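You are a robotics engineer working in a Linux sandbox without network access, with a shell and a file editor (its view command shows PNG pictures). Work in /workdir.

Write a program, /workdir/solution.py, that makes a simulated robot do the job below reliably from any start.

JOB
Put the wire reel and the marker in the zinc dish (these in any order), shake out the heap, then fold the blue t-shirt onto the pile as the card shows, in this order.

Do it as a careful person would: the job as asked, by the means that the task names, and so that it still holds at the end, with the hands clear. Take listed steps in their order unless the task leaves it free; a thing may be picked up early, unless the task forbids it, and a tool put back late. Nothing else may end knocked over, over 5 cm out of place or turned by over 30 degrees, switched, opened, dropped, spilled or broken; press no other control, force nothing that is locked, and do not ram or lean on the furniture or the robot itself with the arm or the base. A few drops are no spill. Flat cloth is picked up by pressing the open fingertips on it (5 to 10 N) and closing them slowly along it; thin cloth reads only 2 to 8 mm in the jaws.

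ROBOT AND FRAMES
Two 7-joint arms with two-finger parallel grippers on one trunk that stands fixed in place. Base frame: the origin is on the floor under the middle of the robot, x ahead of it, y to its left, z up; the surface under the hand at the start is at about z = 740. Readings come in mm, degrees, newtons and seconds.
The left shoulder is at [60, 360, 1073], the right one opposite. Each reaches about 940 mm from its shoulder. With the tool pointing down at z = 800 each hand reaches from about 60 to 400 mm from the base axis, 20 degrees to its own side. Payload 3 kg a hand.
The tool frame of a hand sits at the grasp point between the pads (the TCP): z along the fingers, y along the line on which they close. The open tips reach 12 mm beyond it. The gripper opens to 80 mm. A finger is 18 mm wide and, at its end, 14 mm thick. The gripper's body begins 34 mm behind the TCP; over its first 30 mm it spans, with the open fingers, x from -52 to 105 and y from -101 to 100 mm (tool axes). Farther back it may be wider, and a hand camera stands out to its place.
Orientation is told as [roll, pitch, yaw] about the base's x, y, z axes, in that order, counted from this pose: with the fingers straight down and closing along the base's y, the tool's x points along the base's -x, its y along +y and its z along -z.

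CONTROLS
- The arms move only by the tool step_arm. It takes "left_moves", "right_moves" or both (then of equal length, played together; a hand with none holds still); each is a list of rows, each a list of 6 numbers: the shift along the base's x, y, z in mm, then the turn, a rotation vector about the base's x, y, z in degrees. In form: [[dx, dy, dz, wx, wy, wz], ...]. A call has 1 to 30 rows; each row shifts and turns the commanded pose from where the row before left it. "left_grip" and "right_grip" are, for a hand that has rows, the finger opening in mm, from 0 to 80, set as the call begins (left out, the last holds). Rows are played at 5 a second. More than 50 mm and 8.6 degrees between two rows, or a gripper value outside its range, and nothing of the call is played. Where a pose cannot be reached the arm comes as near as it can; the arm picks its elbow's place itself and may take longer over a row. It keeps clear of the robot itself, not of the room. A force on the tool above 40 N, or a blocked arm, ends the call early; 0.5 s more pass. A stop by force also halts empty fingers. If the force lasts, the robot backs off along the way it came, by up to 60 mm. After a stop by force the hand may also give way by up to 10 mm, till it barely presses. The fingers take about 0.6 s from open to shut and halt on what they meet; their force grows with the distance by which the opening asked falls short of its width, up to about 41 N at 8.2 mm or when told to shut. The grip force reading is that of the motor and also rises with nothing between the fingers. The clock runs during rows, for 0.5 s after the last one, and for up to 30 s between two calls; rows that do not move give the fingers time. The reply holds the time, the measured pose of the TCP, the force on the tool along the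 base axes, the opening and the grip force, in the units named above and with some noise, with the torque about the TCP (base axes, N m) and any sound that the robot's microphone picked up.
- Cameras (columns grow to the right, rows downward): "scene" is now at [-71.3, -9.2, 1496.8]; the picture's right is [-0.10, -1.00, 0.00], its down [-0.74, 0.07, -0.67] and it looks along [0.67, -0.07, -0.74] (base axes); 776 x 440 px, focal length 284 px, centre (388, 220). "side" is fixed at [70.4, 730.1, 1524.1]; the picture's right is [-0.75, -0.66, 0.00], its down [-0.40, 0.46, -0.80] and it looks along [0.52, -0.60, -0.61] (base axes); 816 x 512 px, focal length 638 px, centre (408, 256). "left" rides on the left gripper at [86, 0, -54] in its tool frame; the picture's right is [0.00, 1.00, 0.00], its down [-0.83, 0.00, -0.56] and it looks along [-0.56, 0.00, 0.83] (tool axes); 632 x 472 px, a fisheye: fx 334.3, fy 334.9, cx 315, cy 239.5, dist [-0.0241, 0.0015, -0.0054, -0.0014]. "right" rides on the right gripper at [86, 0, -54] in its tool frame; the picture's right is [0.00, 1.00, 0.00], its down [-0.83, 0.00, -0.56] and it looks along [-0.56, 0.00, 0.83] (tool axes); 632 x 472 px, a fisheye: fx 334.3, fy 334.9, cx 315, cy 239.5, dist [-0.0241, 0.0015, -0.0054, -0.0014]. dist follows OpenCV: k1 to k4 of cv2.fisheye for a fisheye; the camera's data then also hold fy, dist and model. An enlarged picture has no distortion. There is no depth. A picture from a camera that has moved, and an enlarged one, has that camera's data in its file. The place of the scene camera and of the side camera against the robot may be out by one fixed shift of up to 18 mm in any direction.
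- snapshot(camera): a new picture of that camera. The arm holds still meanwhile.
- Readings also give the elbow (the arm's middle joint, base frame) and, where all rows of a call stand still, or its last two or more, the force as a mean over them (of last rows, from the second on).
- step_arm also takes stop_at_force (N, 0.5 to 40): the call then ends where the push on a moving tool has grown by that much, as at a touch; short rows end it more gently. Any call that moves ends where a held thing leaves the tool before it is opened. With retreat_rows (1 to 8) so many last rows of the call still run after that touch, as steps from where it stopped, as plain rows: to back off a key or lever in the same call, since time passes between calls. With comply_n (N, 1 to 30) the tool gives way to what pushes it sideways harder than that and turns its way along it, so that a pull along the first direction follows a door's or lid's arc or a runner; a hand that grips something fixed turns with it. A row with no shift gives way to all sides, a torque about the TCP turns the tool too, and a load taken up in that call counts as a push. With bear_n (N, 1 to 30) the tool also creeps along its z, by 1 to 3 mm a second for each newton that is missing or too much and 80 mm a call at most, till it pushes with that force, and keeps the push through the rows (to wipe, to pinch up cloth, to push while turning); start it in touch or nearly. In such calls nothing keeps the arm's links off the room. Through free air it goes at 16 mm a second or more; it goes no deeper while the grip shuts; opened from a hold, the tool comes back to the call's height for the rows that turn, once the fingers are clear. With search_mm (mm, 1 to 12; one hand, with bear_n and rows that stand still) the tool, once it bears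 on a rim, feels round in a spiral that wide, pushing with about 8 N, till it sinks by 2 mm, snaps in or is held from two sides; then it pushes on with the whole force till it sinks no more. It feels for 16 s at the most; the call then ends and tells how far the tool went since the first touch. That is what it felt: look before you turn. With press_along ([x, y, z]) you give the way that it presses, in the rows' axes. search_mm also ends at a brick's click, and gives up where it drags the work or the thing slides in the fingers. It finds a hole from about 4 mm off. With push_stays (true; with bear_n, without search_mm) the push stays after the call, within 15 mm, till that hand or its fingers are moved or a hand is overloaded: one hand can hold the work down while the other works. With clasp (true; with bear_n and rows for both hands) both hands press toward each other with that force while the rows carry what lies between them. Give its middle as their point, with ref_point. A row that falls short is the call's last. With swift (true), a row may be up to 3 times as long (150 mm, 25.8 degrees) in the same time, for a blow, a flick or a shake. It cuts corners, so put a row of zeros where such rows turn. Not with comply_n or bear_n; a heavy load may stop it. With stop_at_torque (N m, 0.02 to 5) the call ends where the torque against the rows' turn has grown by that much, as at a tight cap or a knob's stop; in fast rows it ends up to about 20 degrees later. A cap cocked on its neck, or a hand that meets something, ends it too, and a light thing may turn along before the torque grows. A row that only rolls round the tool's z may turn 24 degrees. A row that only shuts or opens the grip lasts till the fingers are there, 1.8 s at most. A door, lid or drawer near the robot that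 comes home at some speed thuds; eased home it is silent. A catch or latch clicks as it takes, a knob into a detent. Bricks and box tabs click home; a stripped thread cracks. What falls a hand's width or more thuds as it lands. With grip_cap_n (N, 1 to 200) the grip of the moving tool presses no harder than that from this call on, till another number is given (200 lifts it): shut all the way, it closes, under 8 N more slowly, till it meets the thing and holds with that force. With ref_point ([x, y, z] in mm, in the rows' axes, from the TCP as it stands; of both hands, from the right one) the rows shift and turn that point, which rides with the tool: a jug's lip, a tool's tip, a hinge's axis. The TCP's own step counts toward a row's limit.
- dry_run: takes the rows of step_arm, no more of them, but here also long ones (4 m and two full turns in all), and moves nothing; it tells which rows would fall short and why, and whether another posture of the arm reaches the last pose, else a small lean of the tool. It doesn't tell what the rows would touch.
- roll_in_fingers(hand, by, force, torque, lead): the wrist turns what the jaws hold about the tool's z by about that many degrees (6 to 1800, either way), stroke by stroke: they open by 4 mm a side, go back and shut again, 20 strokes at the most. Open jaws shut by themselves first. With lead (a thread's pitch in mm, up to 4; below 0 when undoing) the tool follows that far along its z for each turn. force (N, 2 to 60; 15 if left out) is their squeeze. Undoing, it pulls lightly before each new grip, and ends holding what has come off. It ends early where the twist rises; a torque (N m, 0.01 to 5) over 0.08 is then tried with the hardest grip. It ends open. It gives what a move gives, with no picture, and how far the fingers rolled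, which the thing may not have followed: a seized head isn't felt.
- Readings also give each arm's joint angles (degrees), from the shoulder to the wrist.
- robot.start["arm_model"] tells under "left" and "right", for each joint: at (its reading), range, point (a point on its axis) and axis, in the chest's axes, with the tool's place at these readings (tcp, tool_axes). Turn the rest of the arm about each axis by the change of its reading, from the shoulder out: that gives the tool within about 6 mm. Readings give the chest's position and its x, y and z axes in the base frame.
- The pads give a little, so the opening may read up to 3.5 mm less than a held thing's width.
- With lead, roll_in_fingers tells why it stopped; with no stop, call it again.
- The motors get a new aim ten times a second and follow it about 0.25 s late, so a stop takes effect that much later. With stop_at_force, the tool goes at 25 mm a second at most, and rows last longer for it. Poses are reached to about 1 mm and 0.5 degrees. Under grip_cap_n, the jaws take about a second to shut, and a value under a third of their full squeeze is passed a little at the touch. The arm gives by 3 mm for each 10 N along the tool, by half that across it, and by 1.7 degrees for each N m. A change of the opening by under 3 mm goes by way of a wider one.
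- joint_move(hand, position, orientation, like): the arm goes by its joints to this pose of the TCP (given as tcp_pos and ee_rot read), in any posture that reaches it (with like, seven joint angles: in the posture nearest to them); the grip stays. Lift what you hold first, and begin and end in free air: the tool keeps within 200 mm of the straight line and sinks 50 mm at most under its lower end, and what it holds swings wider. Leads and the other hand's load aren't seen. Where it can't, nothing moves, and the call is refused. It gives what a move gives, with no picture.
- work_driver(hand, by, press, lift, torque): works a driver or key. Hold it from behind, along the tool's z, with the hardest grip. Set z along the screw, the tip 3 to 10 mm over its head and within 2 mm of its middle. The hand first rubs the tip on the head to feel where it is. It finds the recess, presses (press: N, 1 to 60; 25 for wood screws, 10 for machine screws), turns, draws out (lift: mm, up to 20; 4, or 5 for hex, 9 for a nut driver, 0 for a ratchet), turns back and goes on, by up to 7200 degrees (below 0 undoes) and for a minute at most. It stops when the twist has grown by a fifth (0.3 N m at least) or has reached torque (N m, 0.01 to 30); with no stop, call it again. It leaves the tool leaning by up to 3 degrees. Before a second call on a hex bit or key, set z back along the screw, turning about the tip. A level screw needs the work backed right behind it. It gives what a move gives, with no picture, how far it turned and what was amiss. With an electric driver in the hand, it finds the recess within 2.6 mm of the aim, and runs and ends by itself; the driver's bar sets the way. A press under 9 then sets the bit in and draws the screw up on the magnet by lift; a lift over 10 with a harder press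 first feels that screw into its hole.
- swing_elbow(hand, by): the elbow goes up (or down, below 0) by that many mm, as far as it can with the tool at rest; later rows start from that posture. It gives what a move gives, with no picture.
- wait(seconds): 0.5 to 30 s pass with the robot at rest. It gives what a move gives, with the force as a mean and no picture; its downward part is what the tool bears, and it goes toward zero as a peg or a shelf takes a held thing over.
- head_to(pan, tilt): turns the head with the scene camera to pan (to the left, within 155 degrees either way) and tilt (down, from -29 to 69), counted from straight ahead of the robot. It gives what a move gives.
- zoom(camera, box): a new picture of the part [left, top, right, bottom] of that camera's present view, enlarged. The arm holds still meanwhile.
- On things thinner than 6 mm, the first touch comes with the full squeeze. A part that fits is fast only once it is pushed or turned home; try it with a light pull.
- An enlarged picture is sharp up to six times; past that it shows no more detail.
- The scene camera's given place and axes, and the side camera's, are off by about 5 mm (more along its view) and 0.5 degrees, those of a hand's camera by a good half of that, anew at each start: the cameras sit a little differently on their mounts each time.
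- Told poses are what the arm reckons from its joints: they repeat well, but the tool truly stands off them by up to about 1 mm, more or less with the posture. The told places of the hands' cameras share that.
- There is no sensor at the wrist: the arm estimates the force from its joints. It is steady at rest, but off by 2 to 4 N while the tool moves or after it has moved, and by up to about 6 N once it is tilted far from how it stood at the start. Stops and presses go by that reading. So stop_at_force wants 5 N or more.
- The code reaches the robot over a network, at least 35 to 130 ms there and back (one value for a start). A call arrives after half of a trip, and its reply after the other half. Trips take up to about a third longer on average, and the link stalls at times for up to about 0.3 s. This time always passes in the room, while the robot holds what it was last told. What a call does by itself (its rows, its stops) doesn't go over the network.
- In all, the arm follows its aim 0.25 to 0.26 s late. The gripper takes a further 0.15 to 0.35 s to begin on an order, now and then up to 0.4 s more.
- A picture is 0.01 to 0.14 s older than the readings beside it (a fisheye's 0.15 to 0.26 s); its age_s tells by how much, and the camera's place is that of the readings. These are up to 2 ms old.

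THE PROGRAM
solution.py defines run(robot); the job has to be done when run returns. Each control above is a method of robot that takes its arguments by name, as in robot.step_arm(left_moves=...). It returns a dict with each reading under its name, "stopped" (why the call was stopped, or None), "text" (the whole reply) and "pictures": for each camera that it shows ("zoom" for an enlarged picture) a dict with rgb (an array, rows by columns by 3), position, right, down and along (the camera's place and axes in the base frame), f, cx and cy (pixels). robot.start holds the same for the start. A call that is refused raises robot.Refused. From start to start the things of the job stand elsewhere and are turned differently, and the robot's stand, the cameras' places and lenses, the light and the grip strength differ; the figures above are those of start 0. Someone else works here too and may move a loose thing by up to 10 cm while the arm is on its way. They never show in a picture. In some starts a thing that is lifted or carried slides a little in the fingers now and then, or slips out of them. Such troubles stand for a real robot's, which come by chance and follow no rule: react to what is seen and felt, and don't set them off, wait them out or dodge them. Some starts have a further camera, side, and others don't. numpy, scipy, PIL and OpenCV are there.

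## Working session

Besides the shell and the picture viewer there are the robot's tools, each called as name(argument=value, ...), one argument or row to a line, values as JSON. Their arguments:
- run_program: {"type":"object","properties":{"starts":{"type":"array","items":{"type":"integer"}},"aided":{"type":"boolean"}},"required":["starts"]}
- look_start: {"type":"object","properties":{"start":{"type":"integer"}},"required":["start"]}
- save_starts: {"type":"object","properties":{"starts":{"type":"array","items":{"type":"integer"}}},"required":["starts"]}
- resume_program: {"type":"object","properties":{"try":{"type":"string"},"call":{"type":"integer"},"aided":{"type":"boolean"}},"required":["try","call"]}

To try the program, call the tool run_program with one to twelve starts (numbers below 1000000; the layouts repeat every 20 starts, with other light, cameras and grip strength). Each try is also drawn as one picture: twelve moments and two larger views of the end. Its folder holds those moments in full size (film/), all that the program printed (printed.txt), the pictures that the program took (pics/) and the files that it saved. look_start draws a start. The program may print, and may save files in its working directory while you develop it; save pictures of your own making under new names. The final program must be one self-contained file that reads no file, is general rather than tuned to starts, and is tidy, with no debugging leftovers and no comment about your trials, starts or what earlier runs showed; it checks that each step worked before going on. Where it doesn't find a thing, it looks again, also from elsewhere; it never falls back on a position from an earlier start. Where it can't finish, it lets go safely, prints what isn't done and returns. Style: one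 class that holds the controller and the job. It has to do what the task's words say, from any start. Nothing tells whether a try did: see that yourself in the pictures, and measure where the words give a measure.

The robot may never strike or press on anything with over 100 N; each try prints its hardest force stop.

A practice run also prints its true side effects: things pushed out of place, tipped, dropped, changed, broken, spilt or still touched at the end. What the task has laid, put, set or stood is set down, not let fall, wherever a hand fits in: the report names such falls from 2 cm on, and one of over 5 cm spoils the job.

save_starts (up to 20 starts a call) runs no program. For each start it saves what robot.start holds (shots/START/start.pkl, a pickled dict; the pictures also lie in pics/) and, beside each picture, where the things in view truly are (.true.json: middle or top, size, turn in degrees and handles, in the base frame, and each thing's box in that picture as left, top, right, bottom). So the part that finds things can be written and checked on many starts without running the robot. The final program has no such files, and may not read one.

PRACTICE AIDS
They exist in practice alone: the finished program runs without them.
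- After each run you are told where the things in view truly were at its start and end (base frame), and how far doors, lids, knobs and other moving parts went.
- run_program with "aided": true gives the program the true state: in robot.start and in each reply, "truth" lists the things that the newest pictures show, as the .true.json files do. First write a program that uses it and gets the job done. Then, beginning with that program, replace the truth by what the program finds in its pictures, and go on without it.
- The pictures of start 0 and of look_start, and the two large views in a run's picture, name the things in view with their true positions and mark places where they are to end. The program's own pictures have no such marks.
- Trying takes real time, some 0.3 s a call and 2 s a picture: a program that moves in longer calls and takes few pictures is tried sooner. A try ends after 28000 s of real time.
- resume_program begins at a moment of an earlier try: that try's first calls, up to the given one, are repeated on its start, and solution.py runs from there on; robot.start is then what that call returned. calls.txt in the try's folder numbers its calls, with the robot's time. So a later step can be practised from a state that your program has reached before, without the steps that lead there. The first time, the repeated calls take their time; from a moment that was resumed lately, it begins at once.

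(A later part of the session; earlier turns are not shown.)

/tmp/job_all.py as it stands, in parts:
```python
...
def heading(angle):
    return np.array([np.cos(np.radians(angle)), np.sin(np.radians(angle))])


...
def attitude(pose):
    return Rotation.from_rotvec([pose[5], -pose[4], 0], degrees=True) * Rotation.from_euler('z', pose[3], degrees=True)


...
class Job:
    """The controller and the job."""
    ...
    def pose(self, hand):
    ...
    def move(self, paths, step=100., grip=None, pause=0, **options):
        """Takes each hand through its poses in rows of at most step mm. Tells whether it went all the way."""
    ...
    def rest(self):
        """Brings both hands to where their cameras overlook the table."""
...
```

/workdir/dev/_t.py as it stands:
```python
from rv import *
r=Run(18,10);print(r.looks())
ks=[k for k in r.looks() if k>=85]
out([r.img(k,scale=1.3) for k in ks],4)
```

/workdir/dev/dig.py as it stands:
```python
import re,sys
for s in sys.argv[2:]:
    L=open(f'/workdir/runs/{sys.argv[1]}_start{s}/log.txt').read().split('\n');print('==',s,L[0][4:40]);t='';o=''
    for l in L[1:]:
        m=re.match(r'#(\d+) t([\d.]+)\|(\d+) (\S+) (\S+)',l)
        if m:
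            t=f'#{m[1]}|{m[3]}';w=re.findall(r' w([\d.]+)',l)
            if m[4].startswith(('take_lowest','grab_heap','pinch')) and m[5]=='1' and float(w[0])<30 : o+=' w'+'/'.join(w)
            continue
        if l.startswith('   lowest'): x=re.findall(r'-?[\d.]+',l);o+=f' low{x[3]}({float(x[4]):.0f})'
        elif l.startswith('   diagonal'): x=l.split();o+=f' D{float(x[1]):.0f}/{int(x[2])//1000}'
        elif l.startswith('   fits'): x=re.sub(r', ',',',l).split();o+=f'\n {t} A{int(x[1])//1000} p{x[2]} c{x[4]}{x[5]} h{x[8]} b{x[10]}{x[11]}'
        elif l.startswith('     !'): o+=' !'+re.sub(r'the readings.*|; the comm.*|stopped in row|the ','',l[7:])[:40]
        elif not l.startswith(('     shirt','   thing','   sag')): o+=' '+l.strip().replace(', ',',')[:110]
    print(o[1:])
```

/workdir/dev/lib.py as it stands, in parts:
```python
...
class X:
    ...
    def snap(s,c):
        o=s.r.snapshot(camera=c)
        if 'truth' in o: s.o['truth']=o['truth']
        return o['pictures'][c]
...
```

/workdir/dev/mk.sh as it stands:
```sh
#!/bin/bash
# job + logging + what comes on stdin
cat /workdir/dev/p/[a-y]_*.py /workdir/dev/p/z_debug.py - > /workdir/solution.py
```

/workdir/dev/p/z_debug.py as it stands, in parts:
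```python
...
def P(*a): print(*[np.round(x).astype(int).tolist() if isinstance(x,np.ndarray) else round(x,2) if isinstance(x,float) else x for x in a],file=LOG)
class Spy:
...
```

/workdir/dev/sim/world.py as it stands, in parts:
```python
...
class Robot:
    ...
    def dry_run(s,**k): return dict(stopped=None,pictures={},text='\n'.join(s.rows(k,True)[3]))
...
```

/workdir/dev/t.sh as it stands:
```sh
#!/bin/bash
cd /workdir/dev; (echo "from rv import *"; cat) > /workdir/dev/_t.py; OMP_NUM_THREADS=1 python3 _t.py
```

```bash
cd /workdir/dev/sim; sed -n '45,175p' world.py | cut -c1-260
```

```text
    for k in range(3):
        a,b,n=[R[:,(k+j)%3]*h[(k+j)%3] for j in range(3)]
        M+=[quad(c-a-b+n*e,2*a,2*b,col,step) for e in(1,-1)]
    return M
def tube(a,b,r,col,cap=1):
    a,b=np.array(a,float),np.array(b,float);d=b-a;L=np.linalg.norm(d);d/=L;u=np.cross(d,[.3,.5,.81]);u/=np.linalg.norm(u);v=np.cross(d,u)
    pr=[(-r*cap,0),(-.7*r*cap,.7*r)]+[(x,r) for x in np.linspace(0,L,5)]+[(L+.7*r*cap,.7*r),(L+r*cap,0)];t=np.linspace(0,2*np.pi,17)
    P=np.concatenate([a+d*x+q*(np.cos(t)[:,None]*u+np.sin(t)[:,None]*v) for x,q in pr]);i=(np.arange(8)[:,None]*17+np.arange(16)).ravel()
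    return P,np.r_[np.c_[i,i+1,i+17],np.c_[i+1,i+18,i+17]],np.tile([*col,0.],(len(P),1))
def join(M):
    o=np.cumsum([0]+[len(m[0]) for m in M])
    return np.concatenate([m[0] for m in M]),np.concatenate([m[1]+k for m,k in zip(M,o)]),np.concatenate([m[2] for m in M])
BLUE=(66,72,84)
TEX=np.zeros((700,800,3),np.uint8);TEX[:]=BLUE;cv2.ellipse(TEX,(400,175),(17,27),0,0,360,(215,135,35),-1);cv2.putText(TEX,'METAL SHOP',(330,240),0,.75,(205,200,195),4)
class Refused(Exception): pass
class Robot:
    Refused=Refused
    def __init__(s,start,aided=False,out=None,flat=None,slip=0,c=13):
        s.rng=g=np.random.default_rng(start);s.aided=aided;s.out=out;s.k=0;s.t=0;s.slip=slip;s.notes=[]
        d=pickle.load(open(f'/workdir/shots/{start%20}/start.pkl','rb'));tr={t['name']:t for t in json.load(open(f'/workdir/shots/{start%20}/pics/000_scene.true.json'))['things']}
        s.off=off={0:-100,8:-100,9:-100,16:-100,18:-100,4:-200}.get(start%20,0)
        s.arm={h:Arm(h) for h in HS};s.q={h:np.radians(d[h+'_joint angles']) for h in HS}
        s.p={};s.R={}
        for h in HS: s.p[h],s.R[h]=s.arm[h].fk(s.q[h])[:2]
        s.w={h:80. for h in HS};s.want=dict(s.w);s.pin={h:None for h in HS};s.held={h:None for h in HS};s.F={h:np.zeros(3) for h in HS};s.closing={h:None for h in HS}
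        s.pan,s.tilt=d['head pan, tilt'];s.f=g.uniform(264,361);s.gain=g.uniform(.75,1.2)*g.uniform(.95,1.05,3)
        v=g.normal(size=3);s.err={'scene':(v/np.linalg.norm(v)*g.uniform(0,18)+g.normal(0,3,3),rv(g.normal(0,.005,3)))}
        for h in HS: s.err[h]=(g.normal(0,1.6,3),rv(g.normal(0,.003,3)))
        s.obj={n:dict(p=np.array(tr.get(n,{'centre':p})['centre'],float),R=rz(tr.get(n,{'yaw':80})['yaw']),h=np.array(hh)) for n,p,hh in(('wire reel',[400,170+off,754],[24,24,14]),('marker',[420,-290+off,749],[55,9,9]))}
        s.pile=np.array([g.uniform(451,473),g.uniform(-576,-552)+off,760]);s.pR=rz(g.uniform(-1,2));s.dish=np.array([763,-525+off,744.])
        s.c=C=Cloth(c=c);C.keep=0;C.cmax=.06;C.mu=.45;s.awake=0
        s.fixed=[box([640,-110+off,700],[400,640,42]),box(s.pile,[186,143,21],s.pR),box([640,-800+off,1000],[600,50,500]),box([1110,0,1000],[50,1200,600]),box([-40,0,700],[200,600,42]),box([640,900+off,700],[400,330,42]),box([677,470+off,760],[85,85,30])]
        if flat is not None:
            x,y,a,face=flat;C.P[:,:3]=np.c_[340-C.UV[:,1],-C.UV[:,0]*face,C.P[:,2]*0]@rz(a).T+[x,y,742.1]
        else: s.heap(start,np.array(tr['blue t-shirt']['centre'][:2]))
        C.O[:]=C.P;normals(C.P,C.N,C.n,C.T,C.TU,len(C.T))
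        o=off;M=[quad([240,-750+o,740],[800,0,0],[0,1280,0],(150,110,89),40),quad([1060,-750+o,0],[0,2500,0],[0,0,2500],(215,150,130)),quad([-500,-752+o,0],[1560,0,0],[0,0,2500],(190,130,112)),quad([-500,-750+o,0],[1560,0,0],[0,2500,0],(70,62,58),100),
           quad([-300,-520,740],[460,0,0],[0,1040,0],(62,60,58)),quad([240,530+o,740],[800,0,0],[0,1200,0],(100,93,88)),quad([840,-700+o,742],[0,390,0],[120,0,280],(235,220,190)),quad([400,594+o,750],[320,0,0],[0,240,0],(225,170,90))]
        for k in range(4): M.append(quad([840+52+6,-400+o-k*85,742+135],[0,45,0],[25,0,60],(66,74,90)))
        M+=cube(np.array([677,470+o,760]),[85,85,30],rz(20),(190,70,60))+cube(s.dish-[0,0,2],[67,82,2],np.eye(3),(140,135,130))
        for a in(1,-1): M+=cube(s.dish+[a*66,0,10],[1,82,12],np.eye(3),(150,145,140))+cube(s.dish+[0,a*81,10],[67,1,12],np.eye(3),(150,145,140))
        M+=cube(s.pile+[8,0,-10],[180,143,10],s.pR,BLUE)+cube(s.pile+[-9,0,9],[177,143,9.5],s.pR,BLUE)
        P,T,A=quad(s.pile+s.pR@[-186,143,19],s.pR@[354,0,0],s.pR@[0,-286,0],BLUE,20);L=(P-s.pile)@s.pR;M.append((P,T,np.c_[-L[:,1],186-L[:,0],L[:,0]*0+1,L[:,0]*0+1]))
        s.room=join(M);s.start=s.reply();s.start['arm_model']=MODEL;s.start['pictures']={c:s.picture(c) for c in('scene',)+HS}
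    def heap(s,start,xy):
        C=s.c;f=f'/workdir/dev/sim/heap{start%40}.npy'
        if not os.path.exists(f):
            g=np.random.default_rng(start%40);C.P[:,:3]=np.c_[C.UV[:,0],C.UV[:,1],C.P[:,2]*0+1400];p=np.argsort(np.linalg.norm(C.UV-C.UV[g.integers(C.n)],axis=1))[:4]
            C.P[:,:2]-=C.P[p,:2].mean(0);C.O[:]=C.P;B=box([0,0,700],[900,900,42]);a=C.P[p,:3].copy();C.damp=1-4*DT;ph=g.uniform(0,7,2)
            for k in range(230): z=max(0,k-70)/160;C.advance(24,B,p,a+[40*np.sin(z*9+ph[0])*min(1,z*5),40*np.sin(z*7+ph[1])*min(1,z*5),400-990*z] if k else a+[0,0,0]) if k else C.P.__iadd__(np.array([0,0,400,0],f32)) is None or C.O.__iadd__(np.array([0,0,400,0
            for k in range(30): C.advance(24,B)
            P=C.P[:,:3].copy();P[:,:2]-=(P[:,:2].max(0)+P[:,:2].min(0))/2;P[:,:2]*=np.minimum(1,220/np.ptp(P[:,:2],axis=0));P[:,2]=742+(P[:,2]-742)*140/(P[:,2].max()-742);np.save(f,P);C.damp=1-.8*DT
        C.P[:,:3]=np.load(f)+[*xy,0]
    def under(s,p,cloth=True):
        z=740 if 240<p[0]<1040 or p[0]<160 else 0
        L=(p-s.pile)@s.pR
        if abs(L[0])<190 and abs(L[1])<147: z=779
        if cloth:
            m=(np.hypot(*(s.c.P[:,:2]-p[:2]).T)<20)&(s.c.P[:,2]<p[2]+10);z+=min(14,m.sum()/6.4*2)
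        return z
    def floor(s,h,p,R):
        """lowest height of the TCP"""
        w=s.w[h]/2;tips=np.array([[a*9,b*(w+e),12] for a in(1,-1) for b in(1,-1) for e in(0,10)]+[[a,b,-34] for a in(-40,40) for b in(-100,100)]+[[105,0,-54]])@R.T
        t=tips[tips[:,2].argmin()];return s.under(p+t*[1,0,0])-t[2]
    def tick(s,pose):
        C=s.c;B=list(s.fixed);pins=[];tg=[]
        for h in HS:
            p0=s.p[h]
            if h in pose: s.p[h],s.R[h]=pose[h]
            p,R=s.p[h],s.R[h];s.fingers(h)
            if s.held[h]: n,lp,lR=s.held[h];s.obj[n].update(p=p+R@lp,R=R@lR)
            if s.awake<=0 and h in pose and np.linalg.norm(C.P[:,:3]-p,axis=1).min()<15 and s.want[h]<s.w[h]: s.awake=1
            if s.pin[h] is not None:
                i,a,b,t0=s.pin[h];f=min(1,(s.t-t0)/.6);pins.append(i);tg.append((a+(b-a)*f)@R.T+p);s.awake=1.2
                if s.slip and p[2]>830 and s.rng.random()<s.slip*TICK: s.pin[h]=None;s.w[h]=0;s.slipped=True;s.notes.append(f'slip {h} {s.t:.0f}')
            elif p[2]>790:
                for e in(1,-1): B.append(box(p0+R@[0,e*(s.w[h]/2+9),-14],[10,9,22],R,.3,(p-p0)/24))
            B.append(box(p0+R@[0,0,-80],[34,100,42],R,.3,(p-p0)/24))
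        if s.awake>0:
            C.advance(24,np.concatenate(B),np.concatenate(pins) if pins else None,np.concatenate(tg) if pins else None)
            if C.speed/DT<60: s.awake-=TICK
            else: s.awake-=TICK/3
        s.t+=TICK
        for h in HS: s.F[h]=np.zeros(3)
        if len(pins)==2:
            d=s.p['left']-s.p['right'];L=np.linalg.norm(d);G=np.linalg.norm(C.UV[pins[0]][:,None]-C.UV[pins[1]],axis=2).min();D=np.linalg.norm(tg[0][:,None]-tg[1],axis=2).min()
            F=max(0,D-G*1.01-3)*.35;s.F={'left':-d/L*F,'right':d/L*F}
            if F>35: h=HS[s.rng.integers(2)];s.pin[h]=None;s.w[h]=0;s.notes.append(f'torn out {h} {s.t:.0f}')
    def fingers(s,h):
        w,want,p,R,C=s.w[h],s.want[h],s.p[h],s.R[h],s.c
        if want>w+.5:
            if s.pin[h] is not None and want>8: s.pin[h]=None;s.awake=1.2
            if s.held[h]:
                o=s.obj[s.held[h][0]];z=(744 if abs(o['p']-s.dish)[:2].max()<70 else 740)+o['h'][2];s.notes.append(f"set {s.held[h][0]} fall {o['p'][2]-z:.0f}");o['p'][2]=z;s.held[h]=None
            s.w[h]=min(want,w+130*TICK);s.closing[h]=None
        elif want<w-.01:
            if s.closing[h] is None:
                s.closing[h]=0
                for n,o in s.obj.items():
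                    L=(o['p']-p)@R
                    if abs(L[0])<o['h'][0]*.8 and abs(L[1])<w/2 and abs(L[2])<20: L[1]=0;s.held[h]=(n,L,R.T@o['R']);s.closing[h]=o['h'][1]*2-1
                if want<8 and not s.held[h] and s.pin[h] is None:
                    L=(C.P[:,:3].astype(float)-p)@R;press=p[2]<s.floor(h,p,R)+3
                    if press:
                        up=R.T@[0,0,1];ax=np.cross([0,1,0],up);ax/=np.linalg.norm(ax);hh=(L-[0,0,12])@up;m=(abs((L-[0,0,12])@ax)<12)&(abs(L[:,1])<w/2+7)&(hh<45)
                    else: m=(abs(L[:,0])<12)&(abs(L[:,1])<w/2+3)&(L[:,2]<14)&(L[:,2]>-34)
                    i=np.nonzero(m)[0]
                    if len(i):
                        a=L[i];b=a.copy()
                        if press:
                            hh=np.clip(hh[i]-hh[i].min(),0,14);y=a[:,1];lo,hi=y.min(),y.max();tent=np.minimum(y-lo if lo<-w/2+10 else 99,hi-y if hi>w/2-10 else 99)+0*y
                            if tent.min()<90: b[:,1]=y*.15+np.sign(y)*hh*.7;b+=up*(tent*.8)[:,None]
                            else: i=i[:0]
                        else: b[:,1]=(a[:,1]-a[:,1].mean())*min(1,10/(np.ptp(a[:,1])+.1))
                    if len(i): s.pin[h]=(i,a,b,s.t);s.closing[h]=min(9,2+len(i)*.12)
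            s.w[h]=max(want,s.closing[h],w-130*TICK)
    def play(s,path,stop=None,bear=False):
        """path: per row (duration, {hand:(p,R)})"""
        hs=list(path[0][1]);K={h:[(s.p[h],s.R[h])]+[r[1][h] for r in path] for h in hs};T=np.r_[0,np.cumsum([r[0] for r in path])]
        V={h:[vr(b[1]@a[1].T) for a,b in zip(K[h],K[h][1:])] for h in hs};F0={h:np.linalg.norm(s.F[h]) for h in hs};why=None;t=0;end=T[-1]+.65
        while t<end:
            t+=TICK;pose={}
            u=np.interp(t-np.linspace(.08,.42,9),T,np.arange(len(T)))
            for h in hs:
                k=np.minimum(u.astype(int),len(T)-2);p=np.mean([K[h][j][0]+(K[h][j+1][0]-K[h][j][0])*(x-j) for j,x in zip(k,u)],0);x=u.mean();j=min(int(x),len(T)-2);R=rv(V[h][j]*(x-j))@K[h][j][1]
                if why: p,R=s.p[h],s.R[h]
                elif p[2]<860:
                    z=s.floor(h,p,R)
                    if bear: p[2]=max(z,s.p[h][2]-(0 if s.want[h]<s.w[h] and s.pin[h] is not None else 16*TICK))
                    elif p[2]<z-(stop or 40)*.3 and p[2]<s.p[h][2]+1e-3 and s.pin[h] is None or p[2]<z-22:
                        why=f'stopped ({h} hand): touch';end=t+.5;p[2]=z+1
```

```bash
cd /workdir/dev; python3 dig.py 018 8 18 15 17 5 | cut -c1-330; for s in 8 18 15; do grep "     shirt" ../runs/018_start$s/log.txt | awk '$NF>0.7' | cut -c1-120; done
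```

```text
== 8 right [(200, 25)] 0 [{'left': 230, '
! 8 (right hand): force on tool changed b ! 8 (right hand): force on tool changed b
 #39|83 A35 p0 c[543,-251,97]14.0 h22.7 b[-560,-2,8]25.0 w6.7 low1220(0) w4.8 low972(1) w4.2 D642/118 low939(1) w6.4 D676/130 low973(1) w3.5 D649/134
 #110|1980 A145 p0 c[562,116,207]6.0 h10.5 b[44,298,-48]14.5 w0.0 w0.0 w4.9 ! 4 (left hand): force on tool passed its FAILED the shirt slipped out or the hand met something ! 2 (right hand): force on tool passed it
 #131|2197 A83 p0 c[524,52,191]5.4 h13.5 b[-128,-194,23]17.0 w0.0 w0.0 w6.2 low1099(0) w3.2 low908(0) w2.1 D712/191
 #178|3028 A131 p77 c[554,-63,195]2.7 h15.2 b[9,-429,47]17.2 w2.5/2.1 shoulders 200 25 -15 283734 601
 #193|3291 A296 p0 c[393,243,-78]8.4 h9.3 b[229,-9,0]11.1 w0.0 w0.0 w3.6 low1252(0) w5.5 low1088(1) w5.7 low1045(1) w4.2 TIMEOUT 
== 18 left [(200, 25)] 90 [{'left': 640}, 
! 8 (right hand): force on tool changed b ! 8 (right hand): force on tool changed b
 #39|89 A41 p0 c[502,-46,-86]12.3 h16.9 b[-840,-915,-392]25.0 w5.2 low1270(0) w0.0 low1269(0) w1.6 FAILED the shirt slipped out or the hand met something
 #65|1114 A64 p0 c[469,-77,19]7.4 h13.3 b[-33,-107,0]18.4 w0.0 w6.4 low1010(0) w3.8 D603/161
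 #93|1805 A183 p729 c[556,-128,140]1.4 h10.3 b[324,-381,82]15.2 w3.2/3.2 shoulders 200 25 40 274410 537
 #108|2132 A286 p0 c[872,-56,171]10.1 h7.6 b[174,35,-1]11.1 w1.7/2.9
 #122|2456 A281 p763 c[862,-65,176]5.9 h10.6 b[936,-18,-179]10.3 w0.0/0.0
 #130|2498 A280 p762 c[857,-64,176]5.8 h10.5 b[155,-7,-2]12.5 w0.0 w0.0 w4.4 low1253(1) w3.1 low899(1) w2.5 D715/144 low917(2) w2.7 D696/93 low898(0) w2.5 D713/195
 #213|3982 A207 p204 c[634,-225,138]1.4 h12.3 b[1011,-53,-179]14.7 w2.2/3.1 shoulders 200 25 42 261018 507 TIMEOUT 
== 15 left [(215, 0)] 90 [{'left': 230, 'r
! 8 (right hand): force on tool changed b ! 8 (right hand): force on tool changed b
 #39|88 A33 p0 c[531,-153,95]14.2 h21.2 b[311,517,-84]21.0 w7.2 low1215(1) w2.9 low896(0) w2.5 D716/84 low912(0) w2.2 D706/214
 #94|1610 A221 p544 c[656,-226,139]2.0 h12.5 b[114,221,-37]17.5 w3.5/3.0 shoulders 215 0 41 279333 487
 #109|1979 A292 p0 c[256,-148,9]8.0 h8.2 b[193,19,-1]11.5 w0.0 w0.0 w4.3 low1238(0) w2.5 low905(1) w3.1 D709/177
 #157|2719 A172 p0 c[546,-241,135]1.9 h9.5 b[986,-121,-186]12.6 w3.3/2.1 shoulders 215 0 45 250425 211
 #172|3139 A250 p0 c[290,118,2]8.7 h4.8 b[172,90,-8]9.8 w0.0/0.0
 #180|3231 A250 p0 c[290,116,2]8.7 h4.8 b[172,91,-8]9.8 w0.0/0.0
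 #188|3294 A249 p0 c[290,109,3]8.7 h4.5 b[171,92,-9]9.8 w0.0/0.0
 #196|3319 A249 p0 c[289,113,2]8.6 h4.8 b[171,91,-8]10.1 w0.0/0.0 FAILED the shirt does not lie flat 
== 17 right [(140, 0)] 90 [{'left': 640}, 
! 8 (right hand): force on tool changed b ! 8 (right hand): force on tool changed b
 #39|89 A31 p0 c[536,-144,96]14.1 h25.0 b[327,531,-85]21.3 w6.7 low1250(1) w6.7 low1011(1) w2.8 D601/110 low935(0) w3.6 D683/201
 #94|1907 A201 p0 c[588,253,230]1.4 h10.9 b[988,110,-178]14.8 w3.1/0.0
 #102|2031 A198 p0 c[587,252,229]2.1 h11.1 b[986,80,-178]15.4 w2.8/0.0
 #110|2125 A200 p0 c[587,254,230]2.5 h10.8 b[988,76,-178]15.0 w2.8/0.0
 #118|2210 A200 p0 c[588,254,229]2.8 h10.9 b[988,77,-178]14.9 w3.1/0.0
 #126|2297 A201 p0 c[589,255,230]2.4 h10.9 b[988,81,-178]15.0 w3.1/0.0
 #134|2392 A201 p0 c[590,254,229]2.4 h11.0 b[988,79,-178]15.0 w3.1/0.0
 #142|2489 A199 p0 c[586,254,229]2.9 h10.9 b[987,75,-179]15.1 w3.9/0.0 FAILED the shirt does not lie flat 
== 5 left [(140, 0)] 0 [{'left': 230, 'ri
! 8 (right hand): force on tool changed b ! 7 (right hand): force on tool changed b
 #39|87 A38 p0 c[501,52,275]12.1 h20.0 b[-858,-559,-383]25.0 w4.8 low1273(1) w2.2 low896(0) w2.6 D722/207
 #73|1126 A222 p0 c[659,-214,138]1.4 h12.3 b[104,216,-37]17.7 w0.0/3.3
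 #81|1223 A221 p0 c[658,-216,140]1.4 h12.5 b[377,-442,76]15.4 w0.0/3.3
 #89|1331 A222 p0 c[661,-219,141]1.6 h12.1 b[364,-435,74]15.5 w0.0/3.3
 #98|1426 A221 p0 c[664,-218,142]2.1 h11.8 b[372,-442,75]15.4 w0.0/3.3
 #106|1534 A221 p0 c[665,-220,142]2.5 h11.5 b[1013,-40,-176]16.7 w0.0/3.3
 #114|1639 A221 p0 c[666,-222,142]2.8 h11.6 b[61,72,-13]15.6 w0.0/3.3
 #122|1741 A220 p0 c[668,-223,142]2.8 h11.6 b[61,79,-14]15.6 w0.0/3.3 FAILED the shirt does not lie flat 
     shirt 908,236,742 896,-230,751 375,-226,748 441,184,766 271,-6,742 top 775 open 0.87
     shirt 834,257,742 848,-190,742 348,-234,748 436,238,758 233,2,729 top 774 open 0.85
     shirt 280,216,763 284,-234,751 756,-254,762 750,174,749 811,-70,742 top 782 open 0.81
     shirt 897,233,744 870,-209,742 359,-295,741 425,283,741 279,8,742 top 789 open 0.87
     shirt 886,217,742 820,-247,742 336,-233,784 393,312,743 408,48,746 top 784 open 0.75
```

```bash
cd /workdir/dev; ./t.sh <<'E'
ims=[]
for st,k in((8,193),(18,108),(15,109),(18,122)):
    r=Run(18,st);ims.append(r.img(k,scale=2.2,x=(200,960),y=(-400,400)))
out(ims,2)
E
grep -l "lay_by_hem\|hem" ../runs/01[678]*/log.txt | head -30; for f in ../runs/01[4678]*/log.txt; do grep -H "     shirt" $f | awk '$NF>0.85' | cut -c1-150; done
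```

```text
../runs/018_start0/log.txt
../runs/018_start1/log.txt
../runs/018_start10/log.txt
../runs/018_start15/log.txt
../runs/018_start17/log.txt
../runs/018_start18/log.txt
../runs/018_start2/log.txt
../runs/018_start3/log.txt
../runs/018_start4/log.txt
../runs/018_start5/log.txt
../runs/018_start7/log.txt
../runs/018_start8/log.txt
../runs/018_start15/log.txt:     shirt 897,233,744 870,-209,742 359,-295,741 425,283,741 279,8,742 top 789 open 0.87
../runs/018_start8/log.txt:     shirt 908,236,742 896,-230,751 375,-226,748 441,184,766 271,-6,742 top 775 open 0.87
```

View /workdir/dev/out/a.png

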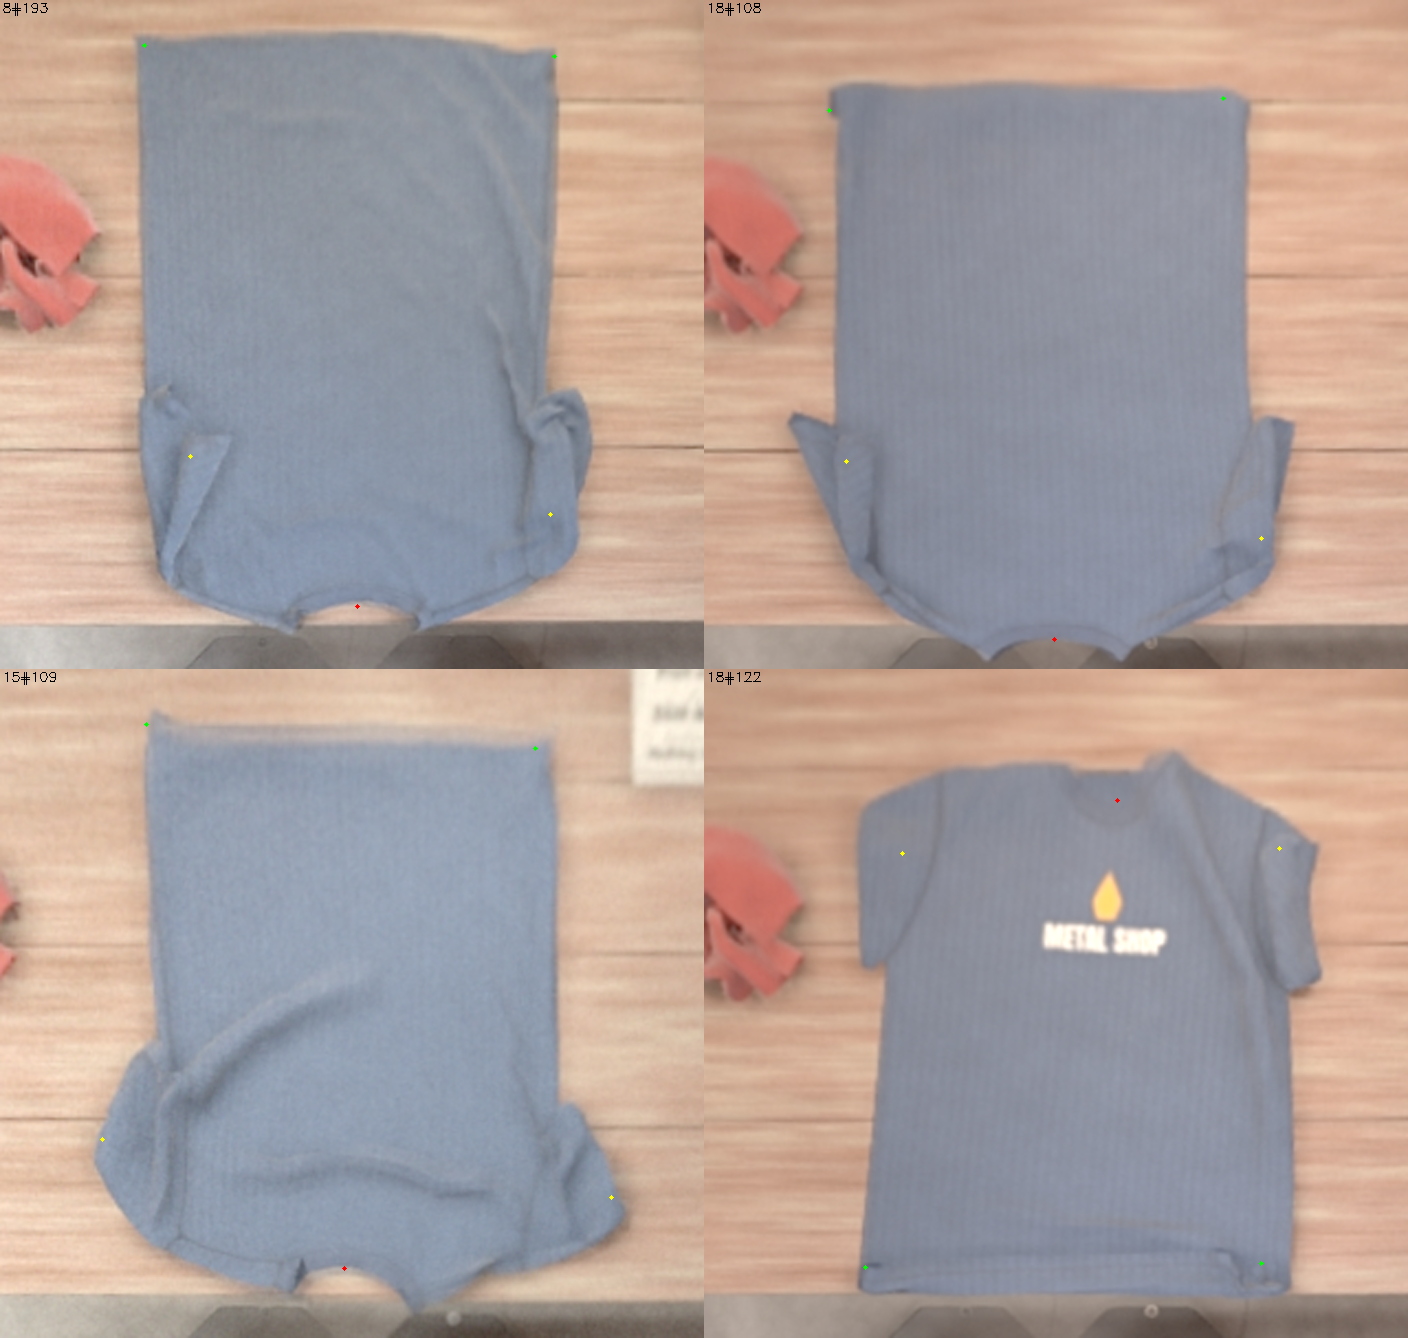

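```bash
cd /workdir/dev; cat var.py | cut -c1-300; cat > expF.py <<'E'
def run(robot):
    r=Spy(robot);j=Job(r);P('T0',time.time(),robot.start.get('time_s'))
    def dry(hand,pose):
        p=j.pose(hand);ps=np.linspace(p,pose,7)
        rows=[[*(q-a)[:3],*(attitude(q)*attitude(a).inv()).as_rotvec(degrees=True)] for a,q in zip(ps,ps[1:])]
        P('  DRY',hand,np.array(pose),robot.dry_run(**{hand+'_moves':np.array(rows).tolist()})['text'][:300].replace('\n',' / '))
    j.rest()
    for x,z,lean in((850,800,15),(255,850,0)):
      for yaw in(0,-20,-45):
        for y in(125,115,105):
            L=lambda s,y:np.r_[x,s*y,z,s*yaw,lean*heading(s*yaw)]
            j.move({'right':[L(-1,230)+[0,0,120,0,0,0],L(-1,230)],'left':[L(1,y)+[0,0,120,0,0,0],L(1,y)]})
            dry('right',L(-1,y))
    j.rest()
    # tool leant toward the fold at the release of a sleeve
    for lean in(40,55):
        dry('left',np.r_[430,-60,900,-90,0,lean]);dry('left',np.r_[430,-60,900,90,0,lean]);dry('left',np.r_[820,45,800,-90,0,lean]);dry('left',np.r_[430,330,800,-90,0,-lean])
    P('T1',time.time())
E
cat expF.py | ./mk.sh
```

```text
KEY= {(499.0, 249.5, 1030.7): 0, (448.8, 271.8, 1087.0): 1, (506.9, 331.6, 1101.9): 2, (578.4, 385.8, 1023.1): 3, (621.3, 205.2, 1084.7): 4, (569.3, 308.7, 1121.0): 5, (551.1, 327.9, 1031.9): 6, (590.7, 363.0, 1112.5): 7, (521.2, 212.9, 1087.5): 8, (564.7, 184.4, 1059.9): 9, (568.5, 273.9, 1030.2): 
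```

resume_program(
  try="018_start10",
  call=38,
  aided=true,
)

```text
start 10: the program ran to its end; ended at 89 s after 46 calls; force stops 0; side effects: none; picture: runs/019_start10/film.png
truly, at the start (base frame, mm): wire reel middle [439.0, 192.0, 754.0], turned 117.0 degrees; odds dish top [763.0, -525.0, 744.0], turned -90.0 degrees; marker middle [451.0, -275.0, 749.0], turned 87.0 degrees; blue t-shirt middle [541.0, -36.0, 784.0], its own corners (two of the hem, then the upper outer ends) [[533.0, 57.0, 743.0], [559.0, -47.0, 742.0], [415.0, 44.0, 752.0], [600.0, 32.0, 741.0]], the middle of its top edge [509.0, -146.0, 744.0], 12% lying open; red towel middle [677.0, 470.0, 760.0], its own corners [[638.0, 465.0, 741.0], [599.0, 400.0, 762.0], [626.0, 427.0, 772.0], [707.0, 593.0, 741.0]], 25% lying open
truly, at the end (base frame, mm): wire reel middle [792.0, -530.0, 758.0], turned 112.0 degrees; odds dish top [763.0, -525.0, 744.0], turned -90.0 degrees; marker middle [734.0, -530.0, 753.0], turned -90.0 degrees; blue t-shirt middle [541.0, -36.0, 784.0], its own corners (two of the hem, then the upper outer ends) [[533.0, 57.0, 743.0], [559.0, -47.0, 742.0], [415.0, 44.0, 752.0], [600.0, 32.0, 741.0]], the middle of its top edge [509.0, -146.0, 744.0], 12% lying open
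```

resume_program(
  try="018_start15",
  call=38,
  aided=true,
)

```text
start 15: the program ran to its end; ended at 87 s after 46 calls; force stops 1, the hardest at 40 N; side effects: none; picture: runs/020_start15/film.png
truly, at the start (base frame, mm): wire reel middle [453.0, 192.0, 754.0], turned 119.0 degrees; odds dish top [763.0, -525.0, 744.0], turned -90.0 degrees; marker middle [376.0, -295.0, 749.0], turned 79.0 degrees; blue t-shirt middle [496.0, -53.0, 784.0], its own corners (two of the hem, then the upper outer ends) [[503.0, -147.0, 743.0], [477.0, -43.0, 742.0], [621.0, -133.0, 752.0], [436.0, -122.0, 741.0]], the middle of its top edge [527.0, 56.0, 744.0], 12% lying open; red towel middle [677.0, 470.0, 760.0], its own corners [[638.0, 465.0, 741.0], [599.0, 400.0, 762.0], [626.0, 427.0, 772.0], [707.0, 593.0, 741.0]], 25% lying open
truly, at the end (base frame, mm): wire reel middle [793.0, -530.0, 758.0], turned 117.0 degrees; odds dish top [763.0, -525.0, 744.0], turned -90.0 degrees; marker middle [733.0, -536.0, 753.0], turned -90.0 degrees; blue t-shirt middle [496.0, -53.0, 784.0], its own corners (two of the hem, then the upper outer ends) [[503.0, -147.0, 743.0], [477.0, -43.0, 742.0], [621.0, -133.0, 752.0], [436.0, -122.0, 741.0]], the middle of its top edge [527.0, 56.0, 744.0], 12% lying open
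```

```bash
cd /workdir; grep "^T" runs/019_start10/log.txt runs/020_start15/log.txt; grep "DRY\|  !" runs/019_start10/log.txt | cut -c1-330; grep -B1 "  !" runs/020_start15/log.txt | cut -c1-300
```

```text
runs/019_start10/log.txt:T0 1798041459.89 52.1
runs/019_start10/log.txt:T1 1798041527.29
runs/020_start15/log.txt:T0 1798041647.79 51.2
runs/020_start15/log.txt:T1 1798041679.92
  DRY right [850, -125, 800, 0, 15, 0] every row is in reach
  DRY right [850, -115, 800, 0, 15, 0] every row is in reach
  DRY right [850, -105, 800, 0, 15, 0] every row is in reach
  DRY right [850, -125, 800, 20, 14, 5] every row is in reach
  DRY right [850, -115, 800, 20, 14, 5] every row is in reach
  DRY right [850, -105, 800, 20, 14, 5] every row is in reach
  DRY right [850, -125, 800, 45, 11, 11] every row is in reach
  DRY right [850, -115, 800, 45, 11, 11] every row is in reach
  DRY right [850, -105, 800, 45, 11, 11] every row is in reach
     ! right hand out of reach, approached as far as the arm can: row 8 (row 8: joint 2, 4 at its end (1 is at the shoulder); short by 49.0 mm and 0.0 degrees)
  DRY right [255, -125, 850, 0, 0, 0] every row is in reach
     ! right hand out of reach, approached as far as the arm can: row 2 (row 2: joint 2, 4 at its end (1 is at the shoulder); short by 49.0 mm and 0.0 degrees)
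  DRY right [255, -115, 850, 0, 0, 0] every row is in reach
     ! right hand out of reach, approached as far as the arm can: row 2 (row 2: joint 2, 4 at its end (1 is at the shoulder); short by 47.0 mm and 0.0 degrees)
  DRY right [255, -105, 850, 0, 0, 0] every row is in reach
     ! right hand out of reach, approached as far as the arm can: row 2 (row 2: joint 2, 4 at its end (1 is at the shoulder); short by 47.0 mm and 0.0 degrees)
  DRY right [255, -125, 850, 20, 0, 0] every row is in reach
     ! right hand out of reach, approached as far as the arm can: row 2 (row 2: joint 2, 4 at its end (1 is at the shoulder); short by 49.0 mm and 0.0 degrees)
  DRY right [255, -115, 850, 20, 0, 0] every row is in reach
     ! right hand out of reach, approached as far as the arm can: row 2 (row 2: joint 2, 4 at its end (1 is at the shoulder); short by 49.0 mm and 0.0 degrees)
  DRY right [255, -105, 850, 20, 0, 0] every row is in reach
     ! right hand out of reach, approached as far as the arm can: row 3 (row 3: joint 2, 4 at its end (1 is at the shoulder); short by 49.0 mm and 0.0 degrees)
  DRY right [255, -125, 850, 45, 0, 0] every row is in reach
     ! right hand out of reach, approached as far as the arm can: row 2 (row 2: joint 2, 4 at its end (1 is at the shoulder); short by 49.0 mm and 0.0 degrees)
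  DRY right [255, -115, 850, 45, 0, 0] every row is in reach
     ! right hand out of reach, approached as far as the arm can: row 2 (row 2: joint 2, 4 at its end (1 is at the shoulder); short by 49.0 mm and 0.0 degrees)
  DRY right [255, -105, 850, 45, 0, 0] every row is in reach
  DRY left [430, -60, 900, -90, 0, 40] every row is in reach
  DRY left [430, -60, 900, 90, 0, 40] every row is in reach
  DRY left [820, 45, 800, -90, 0, 40] left hand would fall short: row 6 (row 6: the arm is stretched; short by 111.0 mm and 14.0 degrees; no clear posture reaches the last pose from here)
  DRY left [430, 330, 800, -90, 0, -40] every row is in reach
  DRY left [430, -60, 900, -90, 0, 55] every row is in reach
  DRY left [430, -60, 900, 90, 0, 55] every row is in reach
  DRY left [820, 45, 800, -90, 0, 55] left hand would fall short: row 5, 6 (row 5: the arm is stretched; short by 10.0 mm and 1.0 degrees; no clear posture reaches the last pose from here)
  DRY left [430, 330, 800, -90, 0, -55] every row is in reach
#7 t63.8|10  4  l:850,126,814 F1,-1,-1 w80.0 r[0,-14,-45] q[5,68,19,55,-13,47,-27] r:850,-230,816 F1,0,1 w80.0 r[0,-15,45] q[-2,61,15,66,-5,42,-38]
     ! stopped in row 4 (right hand): the force on the tool passed its limit at 40 N (the readings are from after the stop); the commanded pose is now the measured one
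--
#10 t70.8|16  9  l:255,125,910 F0,0,-1 w80.0 r[0,0,0] q[24,-28,33,171,26,36,32] r:256,-228,959 F1,-1,2 w80.0 r[0,0,0] q[-23,-99,66,174,67,102,-17]
     ! right hand out of reach, approached as far as the arm can: row 8 (row 8: joint 2, 4 at its end (1 is at the shoulder); short by 49.0 mm and 0.0 degrees)
--
#11 t71.9|17  3  l:255,115,910 F1,1,-1 w80.0 r[0,0,0] q[24,-27,34,170,26,36,33] r:256,-230,959 F2,1,2 w80.0 r[0,0,0] q[-23,-99,66,174,66,102,-17]
     ! right hand out of reach, approached as far as the arm can: row 2 (row 2: joint 2, 4 at its end (1 is at the shoulder); short by 49.0 mm and 0.0 degrees)
--
#12 t73.1|18  3  l:256,105,910 F-2,1,0 w80.0 r[0,0,0] q[23,-26,36,169,26,36,35] r:256,-229,958 F1,-1,1 w80.0 r[0,0,0] q[-23,-99,66,174,67,102,-17]
     ! right hand out of reach, approached as far as the arm can: row 2 (row 2: joint 2, 4 at its end (1 is at the shoulder); short by 49.0 mm and 0.0 degrees)
--
#13 t74.2|19  3  l:255,125,910 F0,-1,0 w80.0 r[0,0,-20] q[27,-28,29,171,23,36,14] r:256,-229,959 F1,0,0 w80.0 r[0,0,20] q[-23,-99,66,174,66,101,-37]
     ! right hand out of reach, approached as far as the arm can: row 2 (row 2: joint 2, 4 at its end (1 is at the shoulder); short by 49.0 mm and 0.0 degrees)
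--
#14 t75.4|20  3  l:254,115,910 F1,-1,0 w80.0 r[0,0,-20] q[27,-26,30,170,23,35,16] r:257,-229,958 F0,-1,0 w80.0 r[0,0,20] q[-23,-99,66,174,67,101,-37]
     ! right hand out of reach, approached as far as the arm can: row 2 (row 2: joint 2, 4 at its end (1 is at the shoulder); short by 49.0 mm and 0.0 degrees)
--
#15 t76.5|22  3  l:256,105,910 F0,-1,-2 w80.0 r[0,0,-20] q[27,-25,31,169,23,35,17] r:256,-229,959 F1,0,1 w80.0 r[0,0,20] q[-23,-99,66,174,66,101,-37]
     ! right hand out of reach, approached as far as the arm can: row 2 (row 2: joint 2, 4 at its end (1 is at the shoulder); short by 49.0 mm and 0.0 degrees)
--
#16 t78.1|23  4  l:255,125,910 F-1,-1,-1 w80.0 r[0,0,-45] q[32,-27,24,172,19,34,-8] r:257,-229,959 F1,-1,-1 w80.0 r[0,0,45] q[-23,-98,66,174,66,101,-62]
     ! right hand out of reach, approached as far as the arm can: row 3 (row 3: joint 2, 4 at its end (1 is at the shoulder); short by 49.0 mm and 0.0 degrees)
--
#17 t79.9|25  3  l:254,116,910 F1,-1,0 w80.0 r[0,0,-45] q[32,-26,25,171,19,34,-6] r:256,-228,959 F2,-2,-1 w80.0 r[0,0,45] q[-23,-99,66,174,67,101,-62]
     ! right hand out of reach, approached as far as the arm can: row 2 (row 2: joint 2, 4 at its end (1 is at the shoulder); short by 49.0 mm and 0.0 degrees)
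--
#18 t81.0|25  3  l:256,104,910 F0,0,0 w80.0 r[0,0,-45] q[31,-24,26,169,18,34,-5] r:256,-230,957 F3,-2,-2 w80.0 r[0,0,45] q[-23,-99,66,174,67,101,-62]
     ! right hand out of reach, approached as far as the arm can: row 2 (row 2: joint 2, 4 at its end (1 is at the shoulder); short by 47.0 mm and 0.0 degrees)
```

```bash
cd /workdir/dev; python3 dig.py 018 0 1 2 3 4 7 | cut -c1-300
```

```text
== 0 left [(250, 0)] 0 [{'left': 640}, {'
! 7 (right hand): force on tool changed b ! 8 (right hand): force on tool changed b
 #39|88 A33 p0 c[542,-248,96]14.1 h26.3 b[-195,115,-28]25.0 w6.2 low1224(0) w3.4 low1026(0) w3.1 D588/103 low1008(0) w5.2 D605/96 low1060(0) w3.9 !left hand out of reach, approached as fa FAILED the shirt slipped out or the hand met something
 #105|2287 A68 p0 c[587,-10,169]11.1 h15.6 b[-109,91,-14]18.7 w0.0 w0.0 w9.6 low1259(5) w0.0 low1255(7) w0.0 low1255(7) w2.9 low921(1) w3.4 D692/177
 #169|3430 A183 p0 c[411,-366,89]10.2 h9.7 b[207,-346,70]11.7 w0.0 w0.0 w6.0 low1234(0) w3.9 low987(1) w3.6 D628/163 TIMEOUT 
== 1 left [(200, 0)] 0 [{'left': 640}, {'
! 8 (right hand): force on tool changed b ! 8 (right hand): force on tool changed b
 #39|88 A34 p0 c[533,-152,97]14.0 h17.9 b[294,513,-82]21.1 w4.8 low1231(1) w0.3 low1227(1) w1.9 ! 1 (right hand): held thing left tool low706(3) w0.0 low706(3) w0.0 low706(3) w0.0 FAILED the lowest point of the shirt could not be grasped
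 #90|1175 A62 p3 c[681,-45,204]7.7 h10.9 b[-7,97,-6]17.7 w0.0 w6.4 low1242(1) w2.6 low906(15) w2.6 D712/182
 #131|2058 A192 p0 c[601,-238,135]1.5 h12.8 b[81,232,-40]17.6 w2.2/2.9 shoulders 200 0 45 277038 3
 #145|2313 A172 p700 c[656,58,254]7.1 h9.9 b[491,-623,89]13.1 w0.0 w0.0 w3.8 low1158(3) w0.0 low1154(3) w0.0 low1157(3) w0.0 FAILED the lowest point of the shirt could not be grasped
 #191|2894 A55 p225 c[625,226,257]7.2 h17.0 b[386,-448,79]21.1 w0.0 w7.7 low1229(2) w3.2 low950(1) w2.2 D664/195
 #231|3698 A214 p0 c[667,-217,135]3.1 h11.3 b[997,-36,-176]16.1 w1.6/2.9 ! 3 (left hand): held thing left tool FAILED the shirt slipped out or the hand met something
 #243|3937 A76 p33 c[555,-247,92]7.6 h14.9 b[477,-696,88]19.1 w0.0 w3.2 low928(0) w2.9 TIMEOUT 
== 2 left [(170, 0)] 90 [{'left': 640}, {
! 8 (right hand): force on tool changed b ! 8 (right hand): force on tool changed b
 #39|85 A38 p0 c[501,57,276]12.2 h22.7 b[444,-634,-267]20.6 w6.0 low1265(4) w0.0 low1266(3) w0.0 low1264(4) w0.0 FAILED the lowest point of the shirt could not be grasped
 #74|1196 A55 p0 c[522,20,76]7.1 h16.5 b[530,719,-95]18.8 w0.0 w0.0 w10.0 low1158(1) w2.6 low912(1) w2.8 D701/163
 #120|2196 A200 p628 c[609,234,230]1.3 h10.6 b[1007,26,-183]15.4 w3.2/3.0 shoulders 170 0 -50 271548 552
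 #135|2470 A263 p0 c[692,-230,96]8.8 h8.7 b[191,-28,0]12.3 w0.0 w0.0 w4.8 low1234(0) w4.4 low1066(0) w3.8 low1042(0) w4.4 low1034(0) w4.4 D586/127
 #201|3912 A96 p0 c[449,241,238]8.4 h11.2 b[10,-308,57]14.7 w0.0 w0.0 w3.6 low1164(1) w4.8 TIMEOUT 
== 3 right [(215, 0)] 90 [{'left': 640}, 
! 8 (right hand): force on tool changed b ! 8 (right hand): force on tool changed b
 #39|89 A37 p0 c[499,54,275]12.2 h16.9 b[-678,-906,-449]25.0 w6.2 low1273(1) w0.0 low1273(1) w0.0 low1269(1) w0.0 FAILED the lowest point of the shirt could not be grasped
 #73|1149 A57 p384 c[558,-228,89]9.7 h17.4 b[433,462,-87]18.8 w0.0 w3.6 low1074(2) w0.0 low1091(0) w5.2 low937(0) w4.2 D678/135 low920(1) w2.9 D693/147 low912(2) w4.5 D700/151
 #159|2835 A150 p332 c[549,-47,146]4.7 h10.8 b[-65,292,-30]14.1 w0.0 w0.0 w4.4 low1190(1) w2.6 low922(0) w2.5 D691/113 low902(2) w3.1 D708/189
 #225|3918 A221 p611 c[632,-235,136]1.6 h11.2 b[995,-71,-179]15.9 w0.0/0.0
 #233|3992 A221 p639 c[631,-233,137]1.2 h11.2 b[994,-66,-179]15.9 w2.2/3.2 shoulders 215 0 43 264618 443 TIMEOUT 
== 4 right [(200, 0)] 90 [{'left': 230, '
! 8 (right hand): force on tool changed b ! 8 (right hand): force on tool changed b
 #40|89 A34 p0 c[535,-348,97]13.6 h22.7 b[-547,-1491,-377]25.0 w6.6 low1245(3) w7.9 low1015(1) w4.0 D601/114 low964(1) w5.3 D648/145 low969(1) w3.0 D648/136
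 #109|2345 A125 p0 c[510,166,224]5.0 h11.5 b[17,-339,46]14.7 w0.0 w0.0 w5.6 low1204(1) w4.0 low956(3) w5.9 D656/133 low937(1) w2.6 D680/137 low928(0) w4.6 D689/142
 #192|3870 A138 p0 c[402,-387,125]5.8 h10.9 b[8,211,-45]16.1 w0.0 w0.0 w5.3 low1061(1) w5.9 TIMEOUT 
== 7 right [(170, 0)] 0 [{'left': 640}, {
! 8 (right hand): force on tool changed b ! 8 (right hand): force on tool changed b
 #39|87 A32 p0 c[541,-152,96]14.3 h22.7 b[326,520,-85]21.5 w7.6 low1224(1) w4.2 low965(1) w3.6 D652/123 low941(2) w4.0 D673/143 low950(0) w2.6 D669/151
 #109|1963 A132 p0 c[532,-225,134]6.9 h10.8 b[-21,-296,36]14.1 w0.0 w0.0 w6.8 low1196(2) w4.8 low962(3) w3.2 D653/152
 #156|2877 A157 p0 c[392,320,236]6.3 h10.5 b[89,337,-54]13.7 w0.0 w0.0 w4.0 low1240(1) w7.0 low976(1) w3.4 D636/144 low945(0) w6.8 D671/139 low960(1) w3.4 TIMEOUT 
```

```bash
cd /workdir/dev; sed -n '/^#39 /,/^#56 /p' ../runs/018_start2/log.txt | cut -c1-190; ./t.sh <<'E'
ims=[]
def crop(p,s=1): 
    im=cv2.imread(p);im=(255*(im/255.)**.7).astype(np.uint8);return cv2.resize(im,(474,354))
for st in(2,3):
    r=Run(18,st);ks=[k for k,v in r.snap.items() if v[0].startswith('take_lowest')][:6]
    for k in ks:
        im=crop(r.snap[k][2]);cv2.putText(im,f'{st}#{k}',(4,16),0,.6,(0,255,0),2);ims.append(im)
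out(ims,3)
E
```

```text
#39 t0.0|85 overlook<look snapshot right
   fits 38956 0 collar [501, 57, 276] 12.2 hem [635, -631, -256] 22.7 body [444, -634, -267] 20.6
#40 t54.5|99 grab_heap<open_in_air 7  l:538,-40,850 F1,0,-1 w80.0 r[0,0,0] q[15,33,26,110,-22,41,54]
#41 t60.2|235 grab_heap<open_in_air 1  l:538,-40,850 F2,0,-1 w6.0 r[0,0,0] q[15,33,26,110,-22,41,54]
#42 t63.0|320 carry<hang_up 9  l:600,0,1640 F-1,2,-3 w5.4 r[0,-68,-34] q[10,11,31,49,-11,54,4] r:500,-340,1150 F0,0,0 w79.6 r[0,0,60] q[35,-24,-28,129,-12,73,-47]
#43 t65.4|377 carry<shake 8  l:600,0,1639 F0,3,-4 w5.4 r[0,-68,-34] q[11,11,29,50,-10,53,4]
#44 t0.0|382 take_lowest<open_in_air snapshot scene
     shirt 674,10,1383 614,1,1315 579,-55,1272 698,4,1297 635,-113,1345 top 1670 open 0.08
#45 t68.3|447 repose<take_lowest joint_move  r:690,-276,1279 F1,-1,0 w79.6 r[0,-66,108] q[-19,31,13,61,56,113,-102]
#46 t0.0|453 take_lowest<open_in_air snapshot right
     shirt 668,15,1384 611,9,1317 573,-41,1273 690,9,1296 629,-105,1343 top 1670 open 0.08
#47 t71.3|521 repose<take_lowest joint_move  r:501,-272,1279 F1,-2,0 w79.6 r[-1,-66,70] q[-14,-31,3,134,70,77,-100]
#48 t0.0|528 take_lowest<open_in_air snapshot right
     shirt 669,14,1383 611,9,1316 574,-41,1272 692,9,1296 630,-105,1343 top 1670 open 0.08
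   lowest 1274.04 [577, -67, 1265] 4.16
#49 t72.8|569 carry<take_lowest 3  r:578,-55,1293 F-1,-2,-1 w79.6 r[1,-72,79] q[0,-10,17,116,81,62,-99]
#50 t74.9|620 take_lowest<open_in_air 1  r:578,-56,1293 F0,-2,-1 w0.0 r[1,-72,79] q[0,-10,17,116,81,62,-99]
#51 t76.4|658 take_lowest<open_in_air 3  r:542,-264,1293 F1,-1,-1 w80.0 r[0,-72,80] q[-10,-18,-2,123,71,86,-105]
#52 t0.0|662 take_lowest<open_in_air snapshot scene
     shirt 669,14,1383 609,10,1316 574,-43,1272 691,8,1296 631,-103,1342 top 1671 open 0.08
#53 t79.1|715 repose<take_lowest joint_move  r:689,-276,1277 F1,-1,-2 w80.0 r[0,-66,108] q[-18,30,11,62,58,112,-103]
#54 t0.0|719 take_lowest<open_in_air snapshot right
     shirt 668,15,1383 610,10,1316 573,-41,1272 691,9,1296 631,-102,1341 top 1670 open 0.08
#55 t82.2|772 repose<take_lowest joint_move  r:501,-273,1276 F1,-3,-1 w80.0 r[0,-66,70] q[-15,-31,3,134,70,78,-100]
#56 t0.0|776 take_lowest<open_in_air snapshot right
```

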